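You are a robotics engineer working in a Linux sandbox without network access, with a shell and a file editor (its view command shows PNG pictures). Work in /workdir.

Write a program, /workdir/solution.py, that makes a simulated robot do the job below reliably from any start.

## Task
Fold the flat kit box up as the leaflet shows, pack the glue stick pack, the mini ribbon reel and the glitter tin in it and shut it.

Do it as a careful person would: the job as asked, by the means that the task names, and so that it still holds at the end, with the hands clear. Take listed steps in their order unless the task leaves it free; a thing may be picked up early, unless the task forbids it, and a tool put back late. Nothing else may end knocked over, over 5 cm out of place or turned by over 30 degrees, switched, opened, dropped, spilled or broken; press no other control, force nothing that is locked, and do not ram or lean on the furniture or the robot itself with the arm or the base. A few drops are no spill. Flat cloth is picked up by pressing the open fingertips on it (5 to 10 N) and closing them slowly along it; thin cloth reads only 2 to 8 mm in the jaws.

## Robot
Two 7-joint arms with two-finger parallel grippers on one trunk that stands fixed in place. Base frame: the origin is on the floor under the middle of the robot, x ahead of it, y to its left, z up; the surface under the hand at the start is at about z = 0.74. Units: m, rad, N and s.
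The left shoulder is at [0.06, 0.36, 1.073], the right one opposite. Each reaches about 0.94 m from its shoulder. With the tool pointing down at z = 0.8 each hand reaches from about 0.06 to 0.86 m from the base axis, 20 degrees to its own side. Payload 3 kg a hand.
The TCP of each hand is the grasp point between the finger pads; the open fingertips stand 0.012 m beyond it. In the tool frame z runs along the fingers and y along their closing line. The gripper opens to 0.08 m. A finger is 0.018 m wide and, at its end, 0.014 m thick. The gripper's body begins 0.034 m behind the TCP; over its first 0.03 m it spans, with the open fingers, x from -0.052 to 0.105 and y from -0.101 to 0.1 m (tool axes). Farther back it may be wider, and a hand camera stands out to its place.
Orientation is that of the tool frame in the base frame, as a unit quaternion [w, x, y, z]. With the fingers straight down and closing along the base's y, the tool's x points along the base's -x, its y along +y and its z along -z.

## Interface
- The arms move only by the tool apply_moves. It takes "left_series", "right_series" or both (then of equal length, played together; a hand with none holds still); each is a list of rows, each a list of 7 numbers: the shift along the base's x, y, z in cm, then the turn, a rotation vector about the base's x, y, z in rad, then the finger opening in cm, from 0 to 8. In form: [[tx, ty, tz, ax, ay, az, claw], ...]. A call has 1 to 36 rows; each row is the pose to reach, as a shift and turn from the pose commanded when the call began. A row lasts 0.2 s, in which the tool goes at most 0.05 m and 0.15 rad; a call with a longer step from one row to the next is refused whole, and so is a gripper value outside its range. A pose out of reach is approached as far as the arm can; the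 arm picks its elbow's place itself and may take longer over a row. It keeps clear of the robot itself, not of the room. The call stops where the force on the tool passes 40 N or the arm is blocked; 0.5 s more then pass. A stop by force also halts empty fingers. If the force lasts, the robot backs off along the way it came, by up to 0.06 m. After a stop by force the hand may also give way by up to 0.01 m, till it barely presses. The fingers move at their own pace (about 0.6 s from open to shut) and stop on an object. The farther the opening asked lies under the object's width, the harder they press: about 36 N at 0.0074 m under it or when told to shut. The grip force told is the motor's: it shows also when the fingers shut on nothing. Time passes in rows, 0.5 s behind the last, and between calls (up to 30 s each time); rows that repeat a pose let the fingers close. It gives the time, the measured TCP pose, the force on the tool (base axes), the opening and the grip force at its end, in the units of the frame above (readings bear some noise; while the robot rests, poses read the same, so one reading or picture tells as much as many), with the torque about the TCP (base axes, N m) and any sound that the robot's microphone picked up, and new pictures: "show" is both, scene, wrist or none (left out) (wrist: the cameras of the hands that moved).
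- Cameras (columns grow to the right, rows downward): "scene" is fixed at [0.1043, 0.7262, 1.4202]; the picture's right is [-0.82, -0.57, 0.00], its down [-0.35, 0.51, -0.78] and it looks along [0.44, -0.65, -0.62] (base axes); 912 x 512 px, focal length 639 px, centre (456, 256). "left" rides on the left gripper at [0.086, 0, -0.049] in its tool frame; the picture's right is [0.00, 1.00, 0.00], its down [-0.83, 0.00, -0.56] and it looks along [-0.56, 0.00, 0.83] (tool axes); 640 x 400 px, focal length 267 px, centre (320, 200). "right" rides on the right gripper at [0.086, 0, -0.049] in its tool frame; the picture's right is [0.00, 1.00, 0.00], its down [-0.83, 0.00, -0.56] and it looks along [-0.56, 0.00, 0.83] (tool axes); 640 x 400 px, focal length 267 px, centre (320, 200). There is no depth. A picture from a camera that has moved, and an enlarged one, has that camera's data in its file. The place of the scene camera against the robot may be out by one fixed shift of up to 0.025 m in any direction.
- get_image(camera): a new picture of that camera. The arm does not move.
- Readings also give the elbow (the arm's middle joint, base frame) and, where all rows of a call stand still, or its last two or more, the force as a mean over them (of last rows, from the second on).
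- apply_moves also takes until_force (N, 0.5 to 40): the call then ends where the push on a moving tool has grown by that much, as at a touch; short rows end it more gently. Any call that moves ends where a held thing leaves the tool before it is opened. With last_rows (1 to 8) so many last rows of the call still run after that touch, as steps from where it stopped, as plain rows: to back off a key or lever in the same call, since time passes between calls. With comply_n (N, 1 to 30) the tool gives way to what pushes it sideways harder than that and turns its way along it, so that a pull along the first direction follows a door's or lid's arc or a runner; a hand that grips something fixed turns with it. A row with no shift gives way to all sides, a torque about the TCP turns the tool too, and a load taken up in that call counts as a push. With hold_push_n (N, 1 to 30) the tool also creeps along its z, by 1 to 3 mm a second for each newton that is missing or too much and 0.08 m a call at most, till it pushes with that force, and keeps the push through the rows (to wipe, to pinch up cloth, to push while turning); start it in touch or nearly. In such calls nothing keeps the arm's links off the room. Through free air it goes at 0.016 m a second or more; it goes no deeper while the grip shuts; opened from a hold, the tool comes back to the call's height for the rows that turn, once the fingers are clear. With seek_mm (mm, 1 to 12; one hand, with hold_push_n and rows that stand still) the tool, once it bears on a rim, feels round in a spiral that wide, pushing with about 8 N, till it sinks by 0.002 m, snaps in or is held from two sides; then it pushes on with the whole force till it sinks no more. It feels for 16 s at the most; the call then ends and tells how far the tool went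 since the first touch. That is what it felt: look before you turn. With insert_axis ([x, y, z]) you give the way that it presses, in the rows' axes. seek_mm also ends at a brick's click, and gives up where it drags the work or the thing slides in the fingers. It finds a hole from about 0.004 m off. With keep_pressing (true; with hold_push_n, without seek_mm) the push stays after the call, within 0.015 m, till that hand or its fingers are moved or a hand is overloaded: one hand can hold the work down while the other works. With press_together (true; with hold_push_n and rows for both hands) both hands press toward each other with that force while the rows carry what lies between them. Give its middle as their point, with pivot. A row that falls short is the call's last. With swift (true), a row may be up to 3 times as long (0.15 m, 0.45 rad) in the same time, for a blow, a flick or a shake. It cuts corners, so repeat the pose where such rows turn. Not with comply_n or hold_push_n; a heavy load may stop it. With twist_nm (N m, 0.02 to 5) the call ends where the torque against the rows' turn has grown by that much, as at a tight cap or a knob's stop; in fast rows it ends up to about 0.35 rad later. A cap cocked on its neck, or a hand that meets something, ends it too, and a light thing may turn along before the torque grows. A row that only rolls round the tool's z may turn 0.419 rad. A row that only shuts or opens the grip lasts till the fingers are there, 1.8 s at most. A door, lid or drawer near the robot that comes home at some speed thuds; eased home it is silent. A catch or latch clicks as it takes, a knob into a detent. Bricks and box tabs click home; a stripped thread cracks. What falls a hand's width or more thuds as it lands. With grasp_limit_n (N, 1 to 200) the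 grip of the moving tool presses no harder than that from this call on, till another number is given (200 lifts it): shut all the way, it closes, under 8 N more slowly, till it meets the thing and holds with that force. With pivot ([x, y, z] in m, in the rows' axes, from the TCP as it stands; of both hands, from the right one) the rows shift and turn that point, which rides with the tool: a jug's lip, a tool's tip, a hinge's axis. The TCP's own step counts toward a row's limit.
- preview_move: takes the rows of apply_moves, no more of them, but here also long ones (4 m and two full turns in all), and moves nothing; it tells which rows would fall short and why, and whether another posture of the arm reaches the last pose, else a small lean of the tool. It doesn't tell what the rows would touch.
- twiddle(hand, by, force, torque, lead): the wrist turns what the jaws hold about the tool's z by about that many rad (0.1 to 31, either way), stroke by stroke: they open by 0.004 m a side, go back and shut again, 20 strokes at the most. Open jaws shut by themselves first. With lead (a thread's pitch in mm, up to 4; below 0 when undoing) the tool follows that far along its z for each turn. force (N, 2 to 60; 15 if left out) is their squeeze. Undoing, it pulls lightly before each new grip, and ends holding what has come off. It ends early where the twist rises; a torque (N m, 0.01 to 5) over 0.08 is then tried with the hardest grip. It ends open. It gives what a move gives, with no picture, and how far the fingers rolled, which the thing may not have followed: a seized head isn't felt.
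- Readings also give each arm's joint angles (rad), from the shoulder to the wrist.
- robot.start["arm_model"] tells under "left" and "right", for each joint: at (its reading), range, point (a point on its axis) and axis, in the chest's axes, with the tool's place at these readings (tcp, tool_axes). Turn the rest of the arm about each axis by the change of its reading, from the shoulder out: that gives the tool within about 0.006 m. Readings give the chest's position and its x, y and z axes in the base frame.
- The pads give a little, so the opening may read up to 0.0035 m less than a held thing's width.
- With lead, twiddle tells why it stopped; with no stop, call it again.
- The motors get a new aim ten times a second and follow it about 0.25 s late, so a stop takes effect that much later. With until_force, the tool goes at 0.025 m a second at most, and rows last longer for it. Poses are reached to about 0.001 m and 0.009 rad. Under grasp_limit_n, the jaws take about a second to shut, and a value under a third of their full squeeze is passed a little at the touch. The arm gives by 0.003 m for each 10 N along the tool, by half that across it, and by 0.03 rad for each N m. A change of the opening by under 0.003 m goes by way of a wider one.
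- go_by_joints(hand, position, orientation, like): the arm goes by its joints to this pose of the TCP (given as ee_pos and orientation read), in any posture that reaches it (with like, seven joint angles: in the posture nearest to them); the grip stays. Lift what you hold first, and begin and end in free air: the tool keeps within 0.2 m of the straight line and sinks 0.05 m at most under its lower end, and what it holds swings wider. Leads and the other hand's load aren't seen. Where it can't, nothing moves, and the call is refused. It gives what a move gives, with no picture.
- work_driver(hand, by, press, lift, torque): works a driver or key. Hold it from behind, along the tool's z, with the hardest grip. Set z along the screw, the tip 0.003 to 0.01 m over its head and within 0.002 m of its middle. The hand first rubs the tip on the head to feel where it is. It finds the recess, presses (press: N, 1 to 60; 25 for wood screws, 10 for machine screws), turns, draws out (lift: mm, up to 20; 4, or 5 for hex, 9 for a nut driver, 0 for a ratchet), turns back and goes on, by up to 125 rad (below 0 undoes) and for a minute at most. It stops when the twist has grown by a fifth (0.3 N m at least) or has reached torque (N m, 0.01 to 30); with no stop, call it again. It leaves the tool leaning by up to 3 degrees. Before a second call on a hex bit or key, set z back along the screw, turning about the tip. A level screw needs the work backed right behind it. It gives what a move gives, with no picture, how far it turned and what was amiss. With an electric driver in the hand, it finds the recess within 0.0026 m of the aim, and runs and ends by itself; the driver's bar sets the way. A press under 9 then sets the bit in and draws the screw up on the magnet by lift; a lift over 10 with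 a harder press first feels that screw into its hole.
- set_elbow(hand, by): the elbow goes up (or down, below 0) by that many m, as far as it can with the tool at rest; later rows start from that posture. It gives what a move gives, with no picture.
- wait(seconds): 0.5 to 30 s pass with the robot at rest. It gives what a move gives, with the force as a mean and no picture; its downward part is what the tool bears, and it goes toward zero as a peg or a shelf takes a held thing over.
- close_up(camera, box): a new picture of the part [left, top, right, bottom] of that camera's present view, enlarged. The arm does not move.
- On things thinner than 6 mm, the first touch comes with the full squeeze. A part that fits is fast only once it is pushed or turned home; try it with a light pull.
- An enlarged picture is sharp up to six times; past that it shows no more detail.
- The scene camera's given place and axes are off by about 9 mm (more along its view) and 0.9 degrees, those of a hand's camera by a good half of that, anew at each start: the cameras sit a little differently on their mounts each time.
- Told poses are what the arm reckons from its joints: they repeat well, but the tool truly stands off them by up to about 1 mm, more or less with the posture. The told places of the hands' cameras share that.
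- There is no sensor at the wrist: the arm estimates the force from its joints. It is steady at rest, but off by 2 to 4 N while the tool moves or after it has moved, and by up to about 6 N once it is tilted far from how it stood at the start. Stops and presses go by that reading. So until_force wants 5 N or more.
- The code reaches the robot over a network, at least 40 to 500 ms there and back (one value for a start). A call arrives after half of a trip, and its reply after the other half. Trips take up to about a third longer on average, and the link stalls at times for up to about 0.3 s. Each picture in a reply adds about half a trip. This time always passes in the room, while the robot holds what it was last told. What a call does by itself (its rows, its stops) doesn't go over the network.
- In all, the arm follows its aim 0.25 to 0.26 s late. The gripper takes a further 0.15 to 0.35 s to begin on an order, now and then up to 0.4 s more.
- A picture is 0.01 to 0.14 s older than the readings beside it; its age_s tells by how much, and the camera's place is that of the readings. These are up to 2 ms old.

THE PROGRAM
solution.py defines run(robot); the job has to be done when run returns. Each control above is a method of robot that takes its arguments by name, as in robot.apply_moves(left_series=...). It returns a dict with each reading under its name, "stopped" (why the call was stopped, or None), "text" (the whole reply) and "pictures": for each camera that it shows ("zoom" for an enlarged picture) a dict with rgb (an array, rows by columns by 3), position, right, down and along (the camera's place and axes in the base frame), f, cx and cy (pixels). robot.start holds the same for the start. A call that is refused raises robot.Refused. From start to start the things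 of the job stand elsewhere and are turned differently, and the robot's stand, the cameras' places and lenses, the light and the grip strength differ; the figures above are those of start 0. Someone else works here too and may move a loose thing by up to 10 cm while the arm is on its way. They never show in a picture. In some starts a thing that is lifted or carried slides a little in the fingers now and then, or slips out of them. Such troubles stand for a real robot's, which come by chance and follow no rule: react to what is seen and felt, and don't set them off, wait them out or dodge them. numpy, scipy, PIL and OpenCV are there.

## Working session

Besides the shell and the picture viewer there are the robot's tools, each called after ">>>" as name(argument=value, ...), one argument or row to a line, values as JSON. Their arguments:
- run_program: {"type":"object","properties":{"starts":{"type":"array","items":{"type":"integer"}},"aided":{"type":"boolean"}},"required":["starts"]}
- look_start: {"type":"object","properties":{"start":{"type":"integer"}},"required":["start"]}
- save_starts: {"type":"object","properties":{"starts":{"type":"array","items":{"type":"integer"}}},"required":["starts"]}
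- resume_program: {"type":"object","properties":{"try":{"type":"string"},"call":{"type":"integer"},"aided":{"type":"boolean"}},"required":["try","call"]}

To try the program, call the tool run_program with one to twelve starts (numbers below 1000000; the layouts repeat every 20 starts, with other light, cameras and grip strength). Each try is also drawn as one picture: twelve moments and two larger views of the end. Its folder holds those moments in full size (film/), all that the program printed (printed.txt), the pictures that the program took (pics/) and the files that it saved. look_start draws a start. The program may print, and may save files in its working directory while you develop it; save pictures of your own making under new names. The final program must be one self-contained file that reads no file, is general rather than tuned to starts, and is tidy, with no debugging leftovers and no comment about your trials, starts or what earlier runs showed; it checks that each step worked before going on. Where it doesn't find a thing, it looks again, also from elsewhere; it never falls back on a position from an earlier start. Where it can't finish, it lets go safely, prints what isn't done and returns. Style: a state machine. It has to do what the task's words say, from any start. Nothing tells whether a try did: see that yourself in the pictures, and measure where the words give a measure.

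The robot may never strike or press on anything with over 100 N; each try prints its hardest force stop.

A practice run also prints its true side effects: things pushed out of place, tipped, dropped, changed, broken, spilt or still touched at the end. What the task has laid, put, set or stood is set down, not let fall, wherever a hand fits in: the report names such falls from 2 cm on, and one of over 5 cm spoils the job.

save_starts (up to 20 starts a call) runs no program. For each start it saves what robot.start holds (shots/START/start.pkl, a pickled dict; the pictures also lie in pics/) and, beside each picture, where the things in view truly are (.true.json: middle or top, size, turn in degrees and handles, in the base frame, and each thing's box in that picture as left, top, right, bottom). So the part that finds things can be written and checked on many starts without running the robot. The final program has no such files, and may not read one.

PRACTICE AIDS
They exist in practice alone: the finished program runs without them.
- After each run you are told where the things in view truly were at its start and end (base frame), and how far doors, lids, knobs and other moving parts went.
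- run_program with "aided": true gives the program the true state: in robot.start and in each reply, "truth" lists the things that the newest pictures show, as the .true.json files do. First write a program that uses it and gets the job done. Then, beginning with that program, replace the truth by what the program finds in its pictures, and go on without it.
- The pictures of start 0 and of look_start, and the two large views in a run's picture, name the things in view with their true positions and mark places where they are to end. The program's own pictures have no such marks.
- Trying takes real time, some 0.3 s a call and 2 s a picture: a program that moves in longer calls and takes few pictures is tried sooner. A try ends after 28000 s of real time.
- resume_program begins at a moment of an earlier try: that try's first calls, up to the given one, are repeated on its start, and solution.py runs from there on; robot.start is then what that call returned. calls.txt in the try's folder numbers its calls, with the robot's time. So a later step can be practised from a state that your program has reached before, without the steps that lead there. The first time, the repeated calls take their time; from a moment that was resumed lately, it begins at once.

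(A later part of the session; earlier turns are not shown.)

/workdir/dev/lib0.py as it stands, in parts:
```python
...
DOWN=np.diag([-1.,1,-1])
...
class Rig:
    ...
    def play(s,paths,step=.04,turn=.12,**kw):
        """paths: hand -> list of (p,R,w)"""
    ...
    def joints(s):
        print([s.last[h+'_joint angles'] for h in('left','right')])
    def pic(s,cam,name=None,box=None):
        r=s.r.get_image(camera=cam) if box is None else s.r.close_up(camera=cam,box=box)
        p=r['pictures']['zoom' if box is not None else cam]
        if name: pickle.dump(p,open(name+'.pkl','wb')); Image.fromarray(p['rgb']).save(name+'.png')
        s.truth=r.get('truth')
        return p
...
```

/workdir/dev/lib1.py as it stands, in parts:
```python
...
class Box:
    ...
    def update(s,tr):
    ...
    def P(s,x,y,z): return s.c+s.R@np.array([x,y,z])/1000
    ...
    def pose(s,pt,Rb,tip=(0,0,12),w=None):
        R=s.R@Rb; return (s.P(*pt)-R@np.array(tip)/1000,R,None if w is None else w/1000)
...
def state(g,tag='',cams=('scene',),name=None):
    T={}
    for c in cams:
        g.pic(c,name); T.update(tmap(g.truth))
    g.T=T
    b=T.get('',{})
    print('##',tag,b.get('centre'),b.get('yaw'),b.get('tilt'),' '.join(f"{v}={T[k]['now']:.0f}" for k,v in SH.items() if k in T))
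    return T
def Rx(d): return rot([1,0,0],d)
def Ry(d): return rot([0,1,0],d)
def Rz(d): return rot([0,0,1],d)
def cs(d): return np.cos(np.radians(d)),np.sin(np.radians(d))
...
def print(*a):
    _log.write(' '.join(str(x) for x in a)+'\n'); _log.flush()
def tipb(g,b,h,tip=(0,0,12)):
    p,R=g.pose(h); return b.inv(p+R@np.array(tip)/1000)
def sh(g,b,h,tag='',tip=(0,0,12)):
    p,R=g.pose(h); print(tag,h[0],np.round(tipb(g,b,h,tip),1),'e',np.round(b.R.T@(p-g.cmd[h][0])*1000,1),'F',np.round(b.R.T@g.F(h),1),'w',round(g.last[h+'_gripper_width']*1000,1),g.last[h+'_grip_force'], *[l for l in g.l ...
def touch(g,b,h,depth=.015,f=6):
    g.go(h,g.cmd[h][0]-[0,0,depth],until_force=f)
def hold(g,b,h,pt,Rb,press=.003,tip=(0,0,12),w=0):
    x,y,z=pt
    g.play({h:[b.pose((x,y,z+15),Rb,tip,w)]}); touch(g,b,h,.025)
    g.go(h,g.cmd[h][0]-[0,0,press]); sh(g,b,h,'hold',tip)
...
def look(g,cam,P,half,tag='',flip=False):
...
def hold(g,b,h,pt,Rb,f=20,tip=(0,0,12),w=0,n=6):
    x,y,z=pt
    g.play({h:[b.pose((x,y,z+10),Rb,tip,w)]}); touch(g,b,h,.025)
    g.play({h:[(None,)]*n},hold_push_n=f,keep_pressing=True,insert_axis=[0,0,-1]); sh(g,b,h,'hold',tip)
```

```bash
cd /workdir; cut -c1-90 $(dev/last)log.txt; cp $(dev/last)sheet.png pics/a.png
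```

```text
hold l [0.2 5.1 6.6] e [0. 0. 0.] F [-2.7 -2.  23.4] w 80.0 0.1
[[-0.71, 0.607, 0.902, 2.789, 0.372, -0.086, -1.885], [1.808, 0.606, -0.49, 2.168, 1.878, 
push r [-130.2  -50.3   -5. ] e [-2.6  0.  -0.2] F [-8.  -3.2  1.1] w 80.0 0.5
## push [0.397, 0.203, 0.741] -2.0 0 L=0 R=0 lf=0 rf=0 lb=0 rb=0 F=0 T=-0 I=-0 B=0 Lid=-0 
5 r [-130.3  -50.1   -1.4] e [-2.8  0.1 -0.5] F [-5.8  0.1  0.2] w 80.0 0.5
## 5 [0.397, 0.203, 0.741] -2.0 0 L=5 R=0 lf=0 rf=0 lb=0 rb=0 F=0 T=-0 I=-0 B=0 Lid=-0 lw=
10 r [-129.4  -50.2    2. ] e [-2.4  0.1 -0.9] F [-5.8 -0.5 -1.4] w 80.0 0.1
## 10 [0.397, 0.203, 0.741] -2.0 0 L=10 R=0 lf=0 rf=0 lb=0 rb=0 F=0 T=-0 I=-0 B=0 Lid=-0 l
15 r [-128.6  -50.1    5.5] e [-2.4  0.1 -1.2] F [-6.  -0.8 -3.2] w 80.0 0.7
## 15 [0.397, 0.203, 0.741] -2.0 0 L=13 R=0 lf=0 rf=0 lb=0 rb=0 F=0 T=-0 I=-0 B=0 Lid=-0 l
20 r [-127.6  -50.3    8.9] e [-2.4 -0.1 -1.6] F [-4.7  0.2 -3.2] w 80.0 0.3
## 20 [0.398, 0.203, 0.741] -2.0 0 L=18 R=0 lf=0 rf=0 lb=0 rb=0 F=0 T=-0 I=-0 B=0 Lid=-0 l
30 r [-124.7  -50.1   16.1] e [-2.4  0.2 -1.4] F [-4.4 -1.4 -1.9] w 80.0 0.0
## 30 [0.398, 0.203, 0.741] -2.0 0 L=28 R=0 lf=0 rf=0 lb=0 rb=0 F=0 T=-0 I=-0 B=0 Lid=-0 l
45 r [-118.2  -50.1   26.1] e [-2.1  0.1 -0.8] F [-4.9 -0.9 -2.3] w 80.0 0.2
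## 45 [0.398, 0.203, 0.741] -2.0 0 L=43 R=0 lf=0 rf=0 lb=0 rb=0 F=0 T=-0 I=-0 B=0 Lid=-0 l
## up [0.398, 0.203, 0.741] -2.0 0 L=43 R=0 lf=0 rf=0 lb=0 rb=0 F=0 T=-0 I=-0 B=0 Lid=-0 l
## rel [0.398, 0.203, 0.741] -2.0 0 L=19 R=0 lf=0 rf=0 lb=0 rb=0 F=0 T=-0 I=-0 B=0 Lid=-0 
push r [-124.7  -50.2   -5. ] e [-0.2 -0.3 -0.1] F [-0.4  0.8  1.3] w 80.0 0.0
## push [0.398, 0.203, 0.741] -2.0 0 L=19 R=0 lf=0 rf=0 lb=0 rb=0 F=0 T=-0 I=-0 B=0 Lid=-0
5 r [-125.1  -50.2   -1. ] e [-0.7 -0.3  0. ] F [0.1 0.7 0.5] w 80.0 0.1
## 5 [0.398, 0.203, 0.741] -2.0 0 L=22 R=0 lf=0 rf=0 lb=0 rb=0 F=0 T=-0 I=-0 B=0 Lid=-0 lw
10 r [-124.6  -50.     2.9] e [-0.7 -0.2  0.1] F [-0.   0.2  0. ] w 80.0 0.0
## 10 [0.398, 0.203, 0.741] -2.0 0 L=25 R=0 lf=0 rf=0 lb=0 rb=0 F=0 T=-0 I=-0 B=0 Lid=-0 l
15 r [-123.7  -50.1    6.3] e [-0.4 -0.2 -0.3] F [-0.2 -0.1  0.3] w 80.0 0.1
## 15 [0.398, 0.203, 0.741] -2.0 0 L=28 R=0 lf=0 rf=0 lb=0 rb=0 F=0 T=-0 I=-0 B=0 Lid=-0 l
20 r [-123.   -49.4   10.3] e [-0.7  0.5 -0.1] F [-0.6 -0.8 -0.4] w 80.0 0.0
## 20 [0.398, 0.203, 0.741] -2.0 0 L=31 R=0 lf=0 rf=0 lb=0 rb=0 F=0 T=-0 I=-0 B=0 Lid=-0 l
30 r [-120.5  -50.3   17.2] e [-0.8 -0.3 -0.3] F [-2.3 -2.1 -2.1] w 80.0 0.1
## 30 [0.398, 0.203, 0.741] -2.0 0 L=38 R=0 lf=0 rf=0 lb=0 rb=0 F=0 T=-0 I=-0 B=0 Lid=-0 l
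45 r [-114.9  -49.9   25.6] e [-1.   0.2 -1.2] F [-3.2 -1.2 -2.4] w 80.0 0.4
## 45 [0.398, 0.203, 0.741] -2.0 0 L=49 R=0 lf=0 rf=0 lb=0 rb=0 F=0 T=-0 I=-0 B=0 Lid=-0 l
## up [0.398, 0.203, 0.741] -2.0 0 L=49 R=0 lf=0 rf=0 lb=0 rb=0 F=0 T=-0 I=-0 B=0 Lid=-0 l
## rel [0.398, 0.203, 0.741] -2.0 0 L=23 R=0 lf=0 rf=0 lb=0 rb=0 F=0 T=-0 I=-0 B=0 Lid=-0 
```

```bash
cd /workdir; ls; ls dev; cat dev/lib0.py dev/lib1.py dev/p3.py
```

```text
dev
pics
runs
shots
solution.py
start0
last
lib0.py
lib1.py
ortho.py
p1.py
p2.py
p3.py
import numpy as np, pickle, cv2
from PIL import Image
from scipy.spatial.transform import Rotation as Rot
np.set_printoptions(precision=4,suppress=True,linewidth=200)
def unit(v):
    v=np.asarray(v,float); return v/np.linalg.norm(v)
def quatR(q): return Rot.from_quat([q[1],q[2],q[3],q[0]]).as_matrix()
def rot(axis,deg): return Rot.from_rotvec(unit(axis)*np.radians(deg)).as_matrix()
DOWN=np.diag([-1.,1,-1])
def frame(z,y):
    z=unit(z); y=np.asarray(y,float); y=unit(y-z*(y@z)); return np.column_stack([np.cross(y,z),y,z])
STRICT=True
class Abort(Exception): pass
def run(robot):
    try: main(robot)
    except Abort: print('ABORT')
class Rig:
    def __init__(s,robot):
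        s.r=robot; s.last=robot.start; s.cmd={}
        for h in('left','right'):
            s.sync(h); s.cmd[h][2]=s.last[h+'_gripper_width']
    def pose(s,h): return np.array(s.last[h+'_ee_pos']),quatR(s.last[h+'_orientation'])
    def sync(s,h):
        p,R=s.pose(h); w=s.cmd[h][2] if h in s.cmd else .08
        s.cmd[h]=[p,R,w]
    def F(s,h): return np.array(s.last[h+'_contact_force'])
    def play(s,paths,step=.04,turn=.12,**kw):
        """paths: hand -> list of (p,R,w)"""
        n=max(len(v) for v in paths.values())
        cur={h:list(s.cmd[h]) for h in paths}; seq={h:[] for h in paths}
        for i in range(n):
            tg={}; k=1
            for h,v in paths.items():
                t=v[min(i,len(v)-1)]; t=[cur[h][j] if j>=len(t) or t[j] is None else t[j] for j in range(3)]
                t[0]=np.asarray(t[0],float)
                rv=Rot.from_matrix(t[1]@cur[h][1].T).as_rotvec(); tg[h]=(t,rv)
                k=max(k,int(np.ceil(np.linalg.norm(t[0]-cur[h][0])/step-1e-6)),int(np.ceil(np.linalg.norm(rv)/turn-1e-6)))
            for h,(t,rv) in tg.items():
                for j in range(1,k+1):
                    a=j/k; seq[h].append((cur[h][0]+a*(t[0]-cur[h][0]),Rot.from_rotvec(a*rv).as_matrix()@cur[h][1],cur[h][2]+a*(t[2]-cur[h][2])))
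                cur[h]=t
        N=len(next(iter(seq.values())))
        i=0
        while i<N:
            m=min(36,N-i)
            for h in seq:
                for j in range(m):
                    if np.linalg.norm(Rot.from_matrix(seq[h][i+j][1]@s.cmd[h][1].T).as_rotvec())>2.9: m=j;break
            a={}
            for h in seq:
                p0,R0,_=s.cmd[h]
                a[h+'_series']=[[*map(float,(p-p0)*100),*map(float,Rot.from_matrix(R@R0.T).as_rotvec()),float(min(8,max(0,w*100)))] for p,R,w in seq[h][i:i+m]]
            k2=dict(kw)
            if i+m<N: k2.pop('show',None)
            s.last=s.r.apply_moves(**a,**k2)
            for h in seq: s.cmd[h]=list(seq[h][i+m-1])
            notes=[l for l in s.last['text'].split('\n') if not l.startswith(('time','left_','right_','chest','left joints allow','right joints allow','stops so far'))]
            s.notes=notes
            if notes and 'changed by as much' not in notes[0]: print('NOTE',[n[:220] for n in notes])
            short=any('short' in n for n in notes)
            if s.last['stopped'] or short or 'hold_push_n' in kw or 'comply_n' in kw:
                for h in seq: s.sync(h)
                if short and STRICT: raise Abort()
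                if s.last['stopped'] or short: break
            i+=m
        return s.last
    def go(s,h,p=None,R=None,w=None,**kw): return s.play({h:[(p,R,w)]},**kw)
    def show(s,tag=''):
        o=tag
        for h in('left','right'):
            p,R=s.pose(h)
            o+=f" | {h[0]} p{p} e{np.round((p-s.cmd[h][0])*1000,1)} F{s.F(h)} w{s.last[h+'_gripper_width']}"
        print(o)
    def joints(s):
        print([s.last[h+'_joint angles'] for h in('left','right')])
    def pic(s,cam,name=None,box=None):
        r=s.r.get_image(camera=cam) if box is None else s.r.close_up(camera=cam,box=box)
        p=r['pictures']['zoom' if box is not None else cam]
        if name: pickle.dump(p,open(name+'.pkl','wb')); Image.fromarray(p['rgb']).save(name+'.png')
        s.truth=r.get('truth')
        return p
CAM=np.array([.086,0,-.049]); CALONG=unit([-.56,0,.83])
def cam_pose(pos,along,right):
    along=unit(along); right=np.asarray(right,float); right=unit(right-along*(right@along)); down=np.cross(along,right)
    T=np.column_stack([[0,1,0],np.cross(CALONG,[0,1,0]),CALONG])
    R=np.column_stack([right,down,along])@T.T
    return np.asarray(pos)-R@CAM,R
TZ=.74
PIV={'left side':(-86.5,0),'right side':(86.5,0),'front wall':(0,-81.5),'back wall':(0,81.5)}
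def tmap(tr): return {t['name'].replace('flat kit box','').strip():t for t in tr}
class Box:
    def __init__(s,tr): s.update(tr)
    def update(s,tr):
        T=tmap(tr)
        if '' not in T: print('box not seen'); return
        c=np.array(T['']['centre']); yaw=np.radians(T['']['yaw'])
        A=[(0,0)];Bp=[c[:2]]
        for n,q in PIV.items():
            if n in T: A.append(q); Bp.append(T[n]['pivot'][:2])
        for n,q in {'lid':(0,126.5),'lid flap':(0,279),'wall top':(0,-126.5),'inner wall':(0,-133.5)}.items():
            par={'lid':['back wall'],'lid flap':['back wall','lid'],'wall top':['front wall'],'inner wall':['front wall','wall top']}[n]
            if n in T and all(k in T and abs(T[k]['now'])<1 for k in par): A.append(q); Bp.append(T[n]['pivot'][:2])
        A=np.array(A)/1000;Bp=np.array(Bp)
        if len(A)>2:
            a=A-A.mean(0);b=Bp-Bp.mean(0); y2=np.arctan2((a[:,0]*b[:,1]-a[:,1]*b[:,0]).sum(),(a*b).sum())
            yaw=np.clip(y2,yaw-.0087,yaw+.0087)
        s.yaw=yaw; s.R=rot([0,0,1],np.degrees(yaw)); s.c=np.r_[Bp.mean(0)-s.R[:2,:2]@A.mean(0),TZ]
    def P(s,x,y,z): return s.c+s.R@np.array([x,y,z])/1000
    def inv(s,p): return s.R.T@(np.asarray(p)-s.c)*1000
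    def pose(s,pt,Rb,tip=(0,0,12),w=None):
        R=s.R@Rb; return (s.P(*pt)-R@np.array(tip)/1000,R,None if w is None else w/1000)
SH={'left side':'L','right side':'R','left front ear':'lf','right front ear':'rf','left back ear':'lb','right back ear':'rb','front wall':'F','wall top':'T','inner wall':'I','back wall':'B','lid':'Lid','left lid wing':'lw','right lid wing':'rw','lid flap':'fl'}
def state(g,tag='',cams=('scene',),name=None):
    T={}
    for c in cams:
        g.pic(c,name); T.update(tmap(g.truth))
    g.T=T
    b=T.get('',{})
    print('##',tag,b.get('centre'),b.get('yaw'),b.get('tilt'),' '.join(f"{v}={T[k]['now']:.0f}" for k,v in SH.items() if k in T))
    return T
def Rx(d): return rot([1,0,0],d)
def Ry(d): return rot([0,1,0],d)
def Rz(d): return rot([0,0,1],d)
def cs(d): return np.cos(np.radians(d)),np.sin(np.radians(d))
_log=open('log.txt','a')
def print(*a):
    _log.write(' '.join(str(x) for x in a)+'\n'); _log.flush()
def tipb(g,b,h,tip=(0,0,12)):
    p,R=g.pose(h); return b.inv(p+R@np.array(tip)/1000)
def sh(g,b,h,tag='',tip=(0,0,12)):
    p,R=g.pose(h); print(tag,h[0],np.round(tipb(g,b,h,tip),1),'e',np.round(b.R.T@(p-g.cmd[h][0])*1000,1),'F',np.round(b.R.T@g.F(h),1),'w',round(g.last[h+'_gripper_width']*1000,1),g.last[h+'_grip_force'], *[l for l in g.last['text'].split('\n') if 'sound' in l or 'hear' in l])
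def touch(g,b,h,depth=.015,f=6):
    g.go(h,g.cmd[h][0]-[0,0,depth],until_force=f)
def hold(g,b,h,pt,Rb,press=.003,tip=(0,0,12),w=0):
    x,y,z=pt
    g.play({h:[b.pose((x,y,z+15),Rb,tip,w)]}); touch(g,b,h,.025)
    g.go(h,g.cmd[h][0]-[0,0,press]); sh(g,b,h,'hold',tip)
def proj(pic,P):
    d=np.asarray(P,float)-pic['position']; z=d@pic['along']
    return np.stack([pic['cx']+pic['f']*(d@pic['right'])/z,pic['cy']+pic['f']*(d@pic['down'])/z],-1)
_sheet=[]
def look(g,cam,P,half,tag='',flip=False):
    if cam=='scene': pic=g.r.start['pictures']['scene']
    else:
        p,R=g.pose(cam); pic=dict(position=p+R@CAM,along=R@CALONG,right=R[:,1],down=R@np.cross(CALONG,[0,1,0]),f=267,cx=320,cy=200)
    u=proj(pic,P); k=half*pic['f']/np.linalg.norm(P-pic['position'])
    W,H=2*pic['cx'],2*pic['cy']
    bx=[max(0,u[0]-k),max(0,u[1]-k*H/W),min(W,u[0]+k),min(H,u[1]+k*H/W)]
    im=g.pic(cam,None,[int(v) for v in bx])['rgb']
    im=cv2.resize(im[::-1,::-1].copy() if flip else im,(512,int(512*H/W) if cam=='scene' else 320),interpolation=cv2.INTER_AREA)
    im=np.vstack([im,np.zeros((320-im.shape[0],512,3),np.uint8)]); cv2.putText(im,str(tag),(5,20),0,.6,(255,255,0),2)
    _sheet.append(im); L=_sheet+[im*0]*(-len(_sheet)%3)
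    Image.fromarray(np.vstack([np.hstack(L[i:i+3]) for i in range(0,len(L),3)])).save('sheet.png')
    T=tmap(g.truth); g.T=T; b=T.get('',{})
    print('##',tag,b.get('centre'),b.get('yaw'),b.get('tilt'),' '.join(f"{v}={T[k]['now']:.0f}" for k,v in SH.items() if k in T))
def hold(g,b,h,pt,Rb,f=20,tip=(0,0,12),w=0,n=6):
    x,y,z=pt
    g.play({h:[b.pose((x,y,z+10),Rb,tip,w)]}); touch(g,b,h,.025)
    g.play({h:[(None,)]*n},hold_push_n=f,keep_pressing=True,insert_axis=[0,0,-1]); sh(g,b,h,'hold',tip)
def main(robot):
    g=Rig(robot); b=Box(robot.start['truth'])
    Rl=Rx(-25)@Rz(-90)@DOWN
    g.play({'left':[b.pose((0,5,50),Rl,w=80)]})
    hold(g,b,'left',(0,5,9),Rl,22,w=80)
    tip=(0,40,12)
    R=Rx(25)@Ry(-12.0)@Rz(90)@DOWN
    g.play({'right':[b.pose((-137,-180,150),R,tip,w=80),b.pose((-140,-50,50),R,tip,w=80)]}); g.joints()
    L=lambda t: look(g,'right',b.P(-125,Y,10),.05,t,True)
    Y=-50
    for push in (6,9):
        g.pic('right'); b.update(g.truth)
        g.play({'right':[b.pose((-140,Y,40),R,tip),b.pose((-140,Y,-5),R,tip)]})
        g.play({'right':[b.pose((-133.5+push,Y,-5),R,tip)]},step=.003); sh(g,b,'right','push',tip); L('push')
        for a in (5,10,15,20,30,45):
            g.play({'right':[b.pose((-88.5-(45-push)*cs(a)[0],Y,-5+(45)*cs(a)[1]),R,tip),(None,),(None,),(None,)]}); sh(g,b,'right',a,tip); state(g,a,('right',))
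        L('up')
        g.play({'right':[b.pose((-150,Y,30),R,tip)]}); L('rel')
```

View /workdir/start0/pics/000_scene.png

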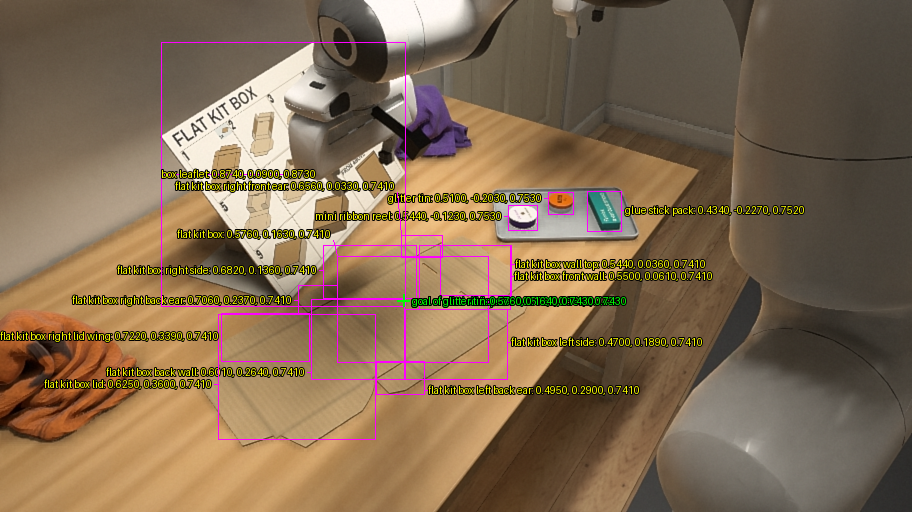

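```bash
cd /workdir; ls pics runs; ls runs/*/*.png | head -50; python3 -c "
import json
t=json.load(open('shots/1/pics/000_scene.true.json')) if __import__('os').path.exists('shots/1/pics/000_scene.true.json') else None
print(t)
"; ls shots/1 shots/1/pics
```

```text
pics:
a.png
b.png
m0.png
m12.png
m18.png
m6.png

runs:
002_start7
003_start4
004_start7
005_start1
006_start1
007_start1
008_start1
009_start1
010_start1
011_start1
012_start1
013_start1
014_start1
015_start1
016_start1
017_start1
018_start1
019_start1
runs/002_start7/film.png
runs/003_start4/film.png
runs/003_start4/leaf.png
runs/003_start4/leaf0.png
runs/003_start4/leaf1.png
runs/003_start4/leaf2.png
runs/003_start4/leaf3.png
runs/003_start4/leaf4.png
runs/003_start4/top0.png
runs/003_start4/top0a.png
runs/003_start4/top0b.png
runs/003_start4/top1.png
runs/003_start4/top1a.png
runs/003_start4/top1b.png
runs/003_start4/top2.png
runs/003_start4/top2a.png
runs/003_start4/top2b.png
runs/004_start7/film.png
runs/004_start7/s0.png
runs/004_start7/s1.png
runs/004_start7/s2.png
runs/004_start7/s3.png
runs/005_start1/film.png
runs/006_start1/film.png
runs/007_start1/film.png
runs/008_start1/film.png
runs/008_start1/sheet.png
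runs/009_start1/film.png
runs/009_start1/sheet.png
runs/010_start1/film.png
runs/010_start1/sheet.png
runs/011_start1/film.png
runs/011_start1/s.png
runs/012_start1/film.png
runs/012_start1/sheet.png
runs/013_start1/film.png
runs/013_start1/sheet.png
runs/014_start1/film.png
runs/014_start1/sheet.png
runs/015_start1/film.png
runs/016_start1/film.png
runs/016_start1/s.png
runs/017_start1/film.png
runs/017_start1/sheet.png
runs/018_start1/film.png
runs/018_start1/sheet.png
runs/019_start1/film.png
runs/019_start1/sheet.png
{'time_s': 0.0, 'things': [{'name': 'flat kit box', 'centre': [0.463, 0.198, 0.741], 'size': [0.173, 0.163, 0.003], 'yaw': -1.0, 'tilt': 0, 'foot_top_z': [0.74, 0.743], 'box': [416, 210, 563, 328]}, {'name': 'glue stick pack', 'centre': [0.617, -0.156, 0.752], 'size': [0.104, 0.034, 0.017], 'yaw': 163.0, 'tilt': 0, 'foot_top_z': [0.744, 0.761], 'box': [486, 84, 535, 123]}, {'name': 'flat kit box inside', 'top': [0.463, 0.2, 0.743], 'size': [0.146, 0.126], 'yaw': -1.0}, {'name': 'mini ribbon reel', 'centre': [0.581, -0.303, 0.753], 'size': [0.052, 0.052, 0.018], 'yaw': 174.0, 'tilt': 0, 'foot_top_z': [0.744, 0.762], 'box': [546, 57, 573, 80]}, {'name': 'glitter tin', 'centre': [0.567, -0.217, 0.753], 'size': [0.046, 0.046, 0.018], 'yaw': 149.0, 'tilt': 0, 'foot_top_z': [0.744, 0.762], 'box': [535, 83, 560, 104]}, {'name': 'box leaflet', 'centre': [0.797, 0.219, 0.873], 'size': [0.42, 0.193, 0.265], 'yaw': -96.0, 'tilt': 0, 'foot_top_z': [0.74, 1.005], 'box': [126, 30, 434, 303]}, {'name': 'order tray', 'centre': [0.59, -0.226, 0.746], 'size': [0.16, 0.25, 0.012], 'yaw': 159.0, 'tilt': 0, 'foot_top_z': [0.74, 0.752], 'box': [468, 48, 609, 137]}, {'name': 'flat kit box right side', 'centre': [0.572, 0.197, 0.741], 'moves': 'turns', 'axis': [-0.01, -1.0, 0.0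], 'pivot': [0.549, 0.198, 0.741], 'now': 0.0, 'shut_open': [90.0, 0.0], 'box': [393, 201, 469, 276]}, {'name': 'flat kit box right back ear', 'centre': [0.572, 0.301, 0.741], 'handles': [[0.568, 0.32, 0.741]], 'moves': 'turns', 'axis': [1.0, -0.01, 0.0], 'pivot': [0.573, 0.276, 0.741], 'now': 0.0, 'shut_open': [90.0, 0.0], 'box': [380, 264, 415, 299]}, {'name': 'flat kit box right front ear', 'centre': [0.57, 0.091, 0.741], 'handles': [[0.566, 0.068, 0.741]], 'moves': 'turns', 'axis': [-1.0, 0.01, 0.0], 'pivot': [0.571, 0.119, 0.741], 'now': -0.0, 'shut_open': [90.0, 0.0], 'box': [448, 182, 485, 210]}, {'name': 'flat kit box back wall', 'centre': [0.464, 0.303, 0.741], 'moves': 'turns', 'axis': [1.0, -0.01, 0.0], 'pivot': [0.463, 0.28, 0.741], 'now': -0.0, 'shut_open': [90.0, 0.0], 'box': [399, 277, 513, 351]}, {'name': 'flat kit box front wall', 'centre': [0.461, 0.094, 0.741], 'moves': 'turns', 'axis': [-1.0, 0.01, 0.0], 'pivot': [0.462, 0.117, 0.741], 'now': -0.0, 'shut_open': [90.0, 0.0], 'box': [470, 193, 575, 252]}, {'name': 'flat kit box right lid wing', 'centre': [0.564, 0.404, 0.741], 'handles': [[0.576, 0.414, 0.741]], 'moves': 'turns', 'axis': [-0.01, -1.0, 0.0], 'pivot': [0.547, 0.401, 0.741], 'now': 0.0, 'shut_open': [90.0, 0.0], 'box': [328, 301, 399, 374]}, {'name': 'flat kit box wall top', 'centre': [0.461, 0.068, 0.741], 'moves': 'turns', 'axis': [-1.0, 0.01, 0.0], 'pivot': [0.461, 0.072, 0.741], 'now': -0.0, 'shut_open': [90.0, 0.0], 'box': [485, 191, 574, 232]}, {'name': 'flat kit box inner wall', 'centre': [0.461, 0.043, 0.741], 'handles': [[0.461, 0.029, 0.741]], 'moves': 'turns', 'axis': [-1.0, 0.01, 0.0], 'pivot': [0.461, 0.065, 0.741], 'now': -0.0, 'shut_open': [90.0, 0.0], 'box': [487, 177, 584, 230]}, {'name': 'purple t-shirt', 'centre': [0.832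, -0.255, 0.776], 'corners': [[0.727, -0.307, 0.745], [0.804, -0.346, 0.753], [0.935, -0.194, 0.746], [0.85, -0.158, 0.751]], 'top_z': 0.865, 'own_corners': [[0.832, -0.175, 0.742], [0.843, -0.248, 0.742], [0.74, -0.302, 0.741], [0.915, -0.2, 0.741]], 'lies_open': 0.19, 'neck': [0.819, -0.337, 0.745], 'box': [391, 0, 498, 70]}]}
shots/1:
pics
start.pkl

shots/1/pics:
000_left.json
000_left.png
000_left.true.json
000_right.json
000_right.png
000_right.true.json
000_scene.json
000_scene.png
000_scene.true.json
```

View /workdir/runs/003_start4/leaf.png

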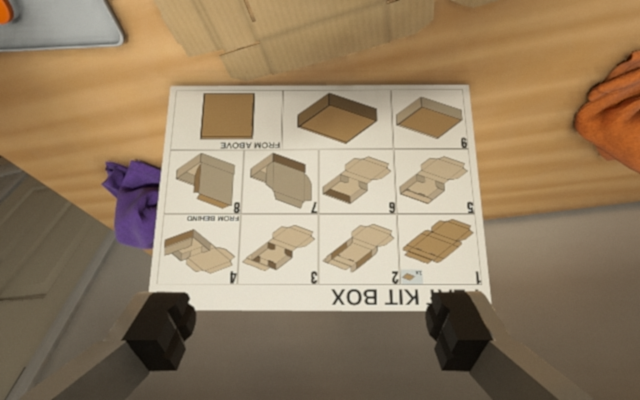

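View /workdir/runs/019_start1/sheet.png

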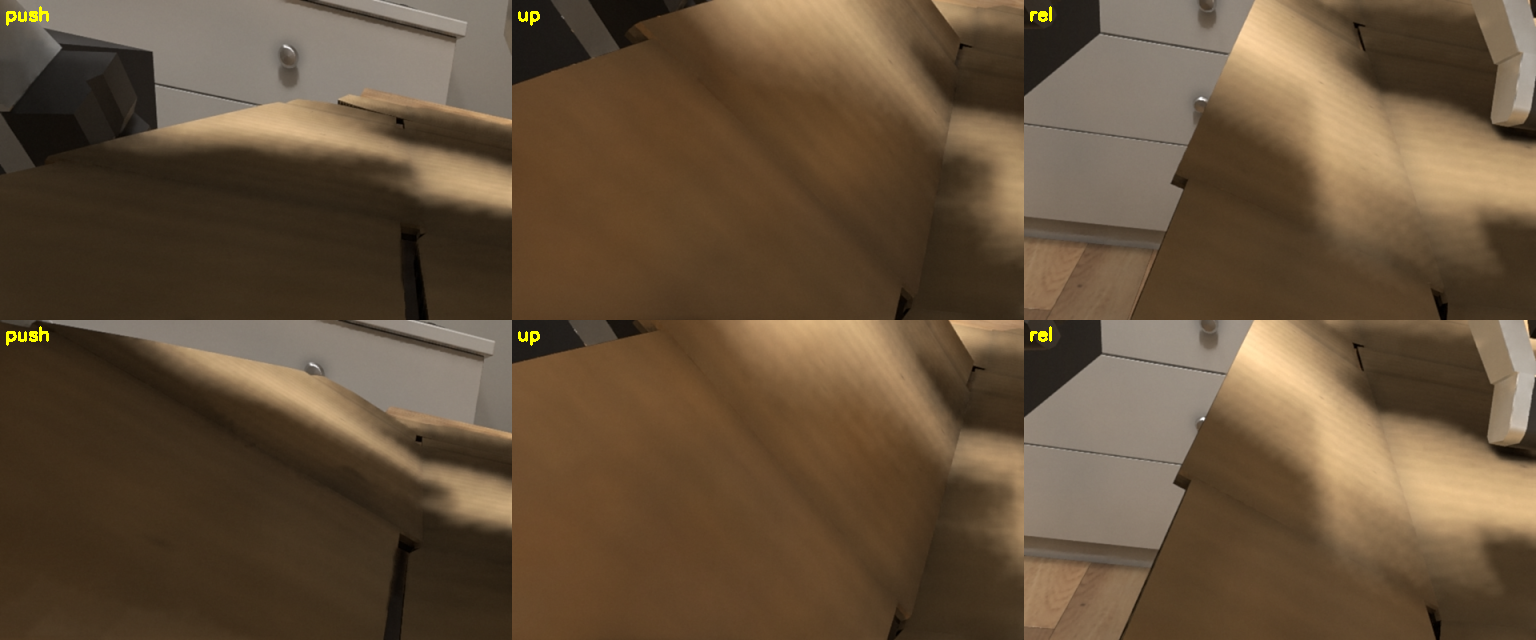

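View /workdir/runs/003_start4/top0.png

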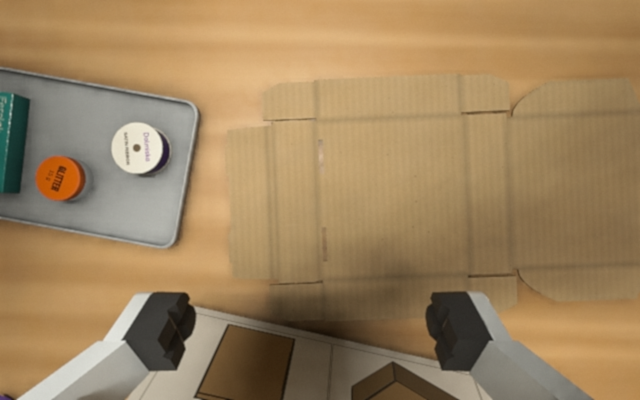

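```bash
cd /workdir; cat > dev/p4.py <<'EOF'
def main(robot):
    g=Rig(robot); b=Box(robot.start['truth'])
    Rl=Rx(-35)@Rz(-90)@DOWN
    g.play({'left':[b.pose((0,15,60),Rl,w=80)]})
    hold(g,b,'left',(0,15,9),Rl,24,w=80)
    tip=(0,40,12)
    R=Rx(10)@Ry(-3.0)@Rz(90)@DOWN
    Y=-25
    g.play({'right':[b.pose((-137,-180,150),R,tip,w=80),b.pose((-140,Y,50),R,tip,w=80)]}); g.joints()
    L=lambda t: look(g,'right',b.P(-125,Y,10),.04,t,True)
    z0=None
    for push in (6,9,12):
        g.pic('right'); b.update(g.truth)
        g.play({'right':[b.pose((-136,Y,40),R,tip),b.pose((-136,Y,8),R,tip)]})
        if z0 is None:
            touch(g,b,'right',.012); sh(g,b,'right','touch',tip); z0=tipb(g,b,'right',tip)[2]+.2
        g.play({'right':[b.pose((-136,Y,z0),R,tip),(None,),(None,)]}); sh(g,b,'right','down',tip)
        g.play({'right':[b.pose((-131.5+push,Y,z0),R,tip),(None,),(None,)]},step=.003); sh(g,b,'right','push',tip); L('push')
        for A in ((3,6,10),(15,20),(27,35,45)):
            g.play({'right':[b.pose((-86.5-(45-push)*cs(a)[0],Y,z0+(45)*cs(a)[1]),R,tip) for a in A]}); sh(g,b,'right',A[-1],tip); state(g,A[-1],('right',))
        L('up')
        g.play({'right':[b.pose((-150,Y,40),R,tip)]}); L('rel')
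        if g.T['left side']['now']>10: break
EOF
cat dev/lib0.py dev/lib1.py dev/p4.py > solution.py
```

```text
(no output)
```

>>> run_program(
  starts=[1],
  aided=true,
)

```text
start 1: the program ran to its end; ended at 51 s after 48 calls; force stops 0; side effects: kit box is still touched; picture: runs/020_start1/film.png
truly, at the start (base frame, m): flat kit box middle [0.463, 0.198, 0.741], turned -1.0 degrees; glue stick pack middle [0.617, -0.156, 0.752], turned 163.0 degrees; flat kit box inside top [0.463, 0.2, 0.743], turned -1.0 degrees; mini ribbon reel middle [0.581, -0.303, 0.753], turned 174.0 degrees; glitter tin middle [0.567, -0.217, 0.753], turned 149.0 degrees; box leaflet middle [0.797, 0.219, 0.873], turned -96.0 degrees; order tray middle [0.59, -0.226, 0.746], turned 159.0 degrees; flat kit box right side middle [0.572, 0.197, 0.741], turned to 0.0 degrees (shut 90.0, open 0.0); flat kit box right back ear middle [0.572, 0.301, 0.741], turned to 0.0 degrees (shut 90.0, open 0.0); flat kit box right front ear middle [0.57, 0.091, 0.741], turned to -0.0 degrees (shut 90.0, open 0.0); flat kit box back wall middle [0.464, 0.303, 0.741], turned to -0.0 degrees (shut 90.0, open 0.0); flat kit box front wall middle [0.461, 0.094, 0.741], turned to -0.0 degrees (shut 90.0, open 0.0); flat kit box right lid wing middle [0.564, 0.404, 0.741], turned to 0.0 degrees (shut 90.0, open 0.0); flat kit box wall top middle [0.461, 0.068, 0.741], turned to -0.0 degrees (shut 90.0, open 0.0); flat kit box inner wall middle [0.461, 0.043, 0.741], turned to -0.0 degrees (shut 90.0, open 0.0); purple t-shirt middle [0.832, -0.255, 0.776], its own corners (two of the hem, then the upper outer ends) [[0.832, -0.175, 0.742], [0.843, -0.248, 0.742],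 [0.74, -0.302, 0.741], [0.915, -0.2, 0.741]], the middle of its top edge [0.819, -0.337, 0.745], 19% lying open
truly, at the end (base frame, m): flat kit box middle [0.468, 0.2, 0.741], turned 0.0 degrees; glue stick pack middle [0.617, -0.156, 0.752], turned 163.0 degrees; flat kit box inside top [0.468, 0.202, 0.743], turned 0.0 degrees; flat kit box left side middle [0.361, 0.199, 0.751], turned to 24.5 degrees (shut 90.0, open 0.0); flat kit box back wall middle [0.468, 0.304, 0.741], turned to 0.1 degrees (shut 90.0, open 0.0); flat kit box left front ear middle [0.362, 0.092, 0.751], turned to -0.0 degrees (shut 90.0, open 0.0); flat kit box right side middle [0.578, 0.201, 0.742], turned to 0.1 degrees (shut 90.0, open 0.0); flat kit box front wall middle [0.469, 0.096, 0.742], turned to -0.0 degrees (shut 90.0, open 0.0); flat kit box left back ear middle [0.361, 0.303, 0.751], turned to 0.1 degrees (shut 90.0, open 0.0); flat kit box right back ear middle [0.577, 0.305, 0.742], turned to 0.1 degrees (shut 90.0, open 0.0); flat kit box right front ear middle [0.578, 0.094, 0.742], turned to -0.0 degrees (shut 90.0, open 0.0); flat kit box lid middle [0.467, 0.403, 0.742], turned to -0.1 degrees (shut 90.0, open 0.0); flat kit box left lid wing middle [0.368, 0.405, 0.742], turned to 0.0 degrees (shut 90.0, open 0.0); flat kit box right lid wing middle [0.566, 0.407, 0.742], turned to -0.0 degrees (shut 90.0, open 0.0); flat kit box lid flap middle [0.466, 0.498, 0.742], turned to 0.0 degrees (shut 90.0, open 0.0); box leaflet middle [0.797, 0.219, 0.873], turned -96.0 degrees
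truly, parts that move: flat kit box right side turns from 90 (shut) to 0 (open) degrees: 0 at the start, 0 to 0.1 on the way, 0.1 at the end; flat kit box right back ear turns from 90 (shut) to 0 (open) degrees: 0 at the start, 0 to 0.1 on the way, 0.1 at the end; flat kit box right front ear turns from 90 (shut) to 0 (open) degrees: -0 at the start, -0 to -0 on the way, -0 at the end; flat kit box back wall turns from 90 (shut) to 0 (open) degrees: -0 at the start, -0 to 0.1 on the way, 0.1 at the end; flat kit box front wall turns from 90 (shut) to 0 (open) degrees: -0 at the start, -0 to -0 on the way, -0 at the end; flat kit box right lid wing turns from 90 (shut) to 0 (open) degrees: 0 at the start, 0 to 0 on the way, -0 at the end; flat kit box wall top turns from 90 (shut) to 0 (open) degrees: -0 at the start, -0 to -0 on the way, -0 at the end; flat kit box inner wall turns from 90 (shut) to 0 (open) degrees: -0 at the start, -0 to -0 on the way, -0 at the end
```

```bash
cd /workdir; cut -c1-130 $(dev/last)log.txt
```

```text
hold l [-0.4 14.7  8.1] e [0. 0. 0.] F [-1.9  0.2 22.8] w 80.0 0.1
[[-0.148, 0.456, 0.367, 2.485, 1.332, 0.459, -2.683], [0.834, 0.578, 0.199, 2.094, -0.199, 0.312, -0.38]]
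touch r [-136.6  -25.6    3.1] e [0. 0. 0.] F [-0.2 -0.6  2.1] w 80.0 0.1
down r [-135.8  -24.4    3.6] e [0.2 0.6 0.3] F [-0.3  0.4 -0.1] w 80.0 0.0
push r [-128.8  -24.3    3.4] e [-3.3  0.8  0. ] F [-8.6  0.6  2.3] w 80.0 0.4
## push [0.464, 0.199, 0.741] 0.0 0 L=0 R=0 lf=-0 rf=-0 lb=0 rb=0 F=-0 T=-0 I=-0 B=0 Lid=-0
10 r [-127.9  -24.2    8.6] e [-3.   0.9 -2.5] F [-7.1  1.6 -0.8] w 80.0 0.4
## 10 [0.465, 0.199, 0.741] 0.0 0 L=1 R=0 lf=-0 rf=-0 lb=0 rb=0 F=-0 T=-0 I=-0 B=0 Lid=-0
20 r [-122.3  -23.9   18.4] e [ 0.7  1.1 -0.1] F [-0.8  0.2  0.1] w 80.0 0.1
## 20 [0.465, 0.199, 0.741] 0.0 0 L=1 R=0 lf=-0 rf=-0 lb=0 rb=0 F=-0 T=-0 I=-0 B=0 Lid=-0
45 r [-113.8  -24.2   34.5] e [ 0.2  0.8 -0.4] F [-0.1 -0.5  0.5] w 80.0 0.0
## 45 [0.465, 0.199, 0.741] 0.0 0 L=1 R=0 lf=-0 rf=-0 lb=0 rb=0 F=-0 T=-0 I=-0 B=0 Lid=-0
## up [0.465, 0.199, 0.741] 0.0 0 L=1 R=0 lf=-0 rf=-0 lb=0 rb=0 F=-0 T=-0 I=-0 B=0 Lid=-0
## rel [0.465, 0.199, 0.741] 0.0 0 L=1 R=0 lf=-0 rf=-0 lb=0 rb=0 F=-0 T=-0 I=-0 B=0 Lid=-0
down r [-135.9  -24.3    3.3] e [0.  0.8 0.1] F [-0.5 -0.   1.8] w 80.0 0.1
push r [-128.5  -24.1    2.8] e [-5.9  1.3 -0.9] F [-12.9  -1.6   2.4] w 80.0 0.1
## push [0.466, 0.199, 0.741] 0.0 0 L=0 R=0 lf=-0 rf=-0 lb=0 rb=0 F=-0 T=-0 I=-0 B=0 Lid=-0
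10 r [-127.8  -24.2    8.6] e [-5.7  1.1 -2.8] F [-13.    0.4  -1.7] w 80.0 0.4
## 10 [0.467, 0.199, 0.741] 0.0 0 L=7 R=0 lf=-0 rf=-0 lb=0 rb=0 F=-0 T=-0 I=-0 B=0 Lid=-0
20 r [-126.   -24.3   16.5] e [-5.5  1.  -2.5] F [-11.    1.1  -0.9] w 80.0 0.9
## 20 [0.467, 0.199, 0.741] 0.0 0 L=18 R=0 lf=-0 rf=-0 lb=0 rb=0 F=-0 T=-0 I=-0 B=0 Lid=-0
45 r [-111.5  -24.3   35. ] e [ 0.5  0.7 -0.1] F [-1.6 -0.   0.8] w 80.0 0.0
## 45 [0.467, 0.199, 0.741] 0.0 0 L=6 R=0 lf=-0 rf=-0 lb=0 rb=0 F=-0 T=-0 I=-0 B=0 Lid=-0
## up [0.467, 0.199, 0.741] 0.0 0 L=6 R=0 lf=-0 rf=-0 lb=0 rb=0 F=-0 T=-0 I=-0 B=0 Lid=-0
## rel [0.467, 0.199, 0.741] 0.0 0 L=6 R=0 lf=-0 rf=-0 lb=0 rb=0 F=-0 T=-0 I=-0 B=0 Lid=-0
down r [-135.1  -24.1    3.2] e [0.9 1.  0. ] F [-1.6  0.3  1.6] w 80.0 0.0
push r [-128.6  -24.4    2.9] e [-8.9  1.1 -0.9] F [-17.7  -1.7   2.5] w 80.1 0.5
## push [0.468, 0.2, 0.741] 0.0 0 L=5 R=0 lf=-0 rf=-0 lb=0 rb=0 F=-0 T=-0 I=-0 B=0 Lid=-0
10 r [-127.1  -24.4   10.5] e [-7.9  1.3 -1.1] F [-16.5  -2.4   1.6] w 80.1 0.0
## 10 [0.468, 0.2, 0.741] 0.0 0 L=15 R=0 lf=-0 rf=-0 lb=0 rb=0 F=-0 T=-0 I=-0 B=0 Lid=-0
20 r [-124.8  -24.4   17.3] e [-7.2  1.1 -1.8] F [-14.2  -2.8   1.9] w 80.1 0.4
## 20 [0.469, 0.2, 0.741] 0.0 0 L=24 R=0 lf=-0 rf=-0 lb=0 rb=0 F=-0 T=-0 I=-0 B=0 Lid=-0
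45 r [-112.2  -24.4   34.4] e [-2.3  0.8 -0.9] F [-6.5  0.4  1.4] w 80.0 0.3
## 45 [0.469, 0.2, 0.741] 0.0 0 L=53 R=0 lf=-0 rf=-0 lb=0 rb=0 F=-0 T=-0 I=-0 B=0 Lid=-0
## up [0.469, 0.2, 0.741] 0.0 0 L=53 R=0 lf=-0 rf=-0 lb=0 rb=0 F=-0 T=-0 I=-0 B=0 Lid=-0
## rel [0.468, 0.2, 0.741] 0.0 0 L=24 R=0 lf=-0 rf=-0 lb=0 rb=0 F=-0 T=-0 I=-0 B=0 Lid=-0
```

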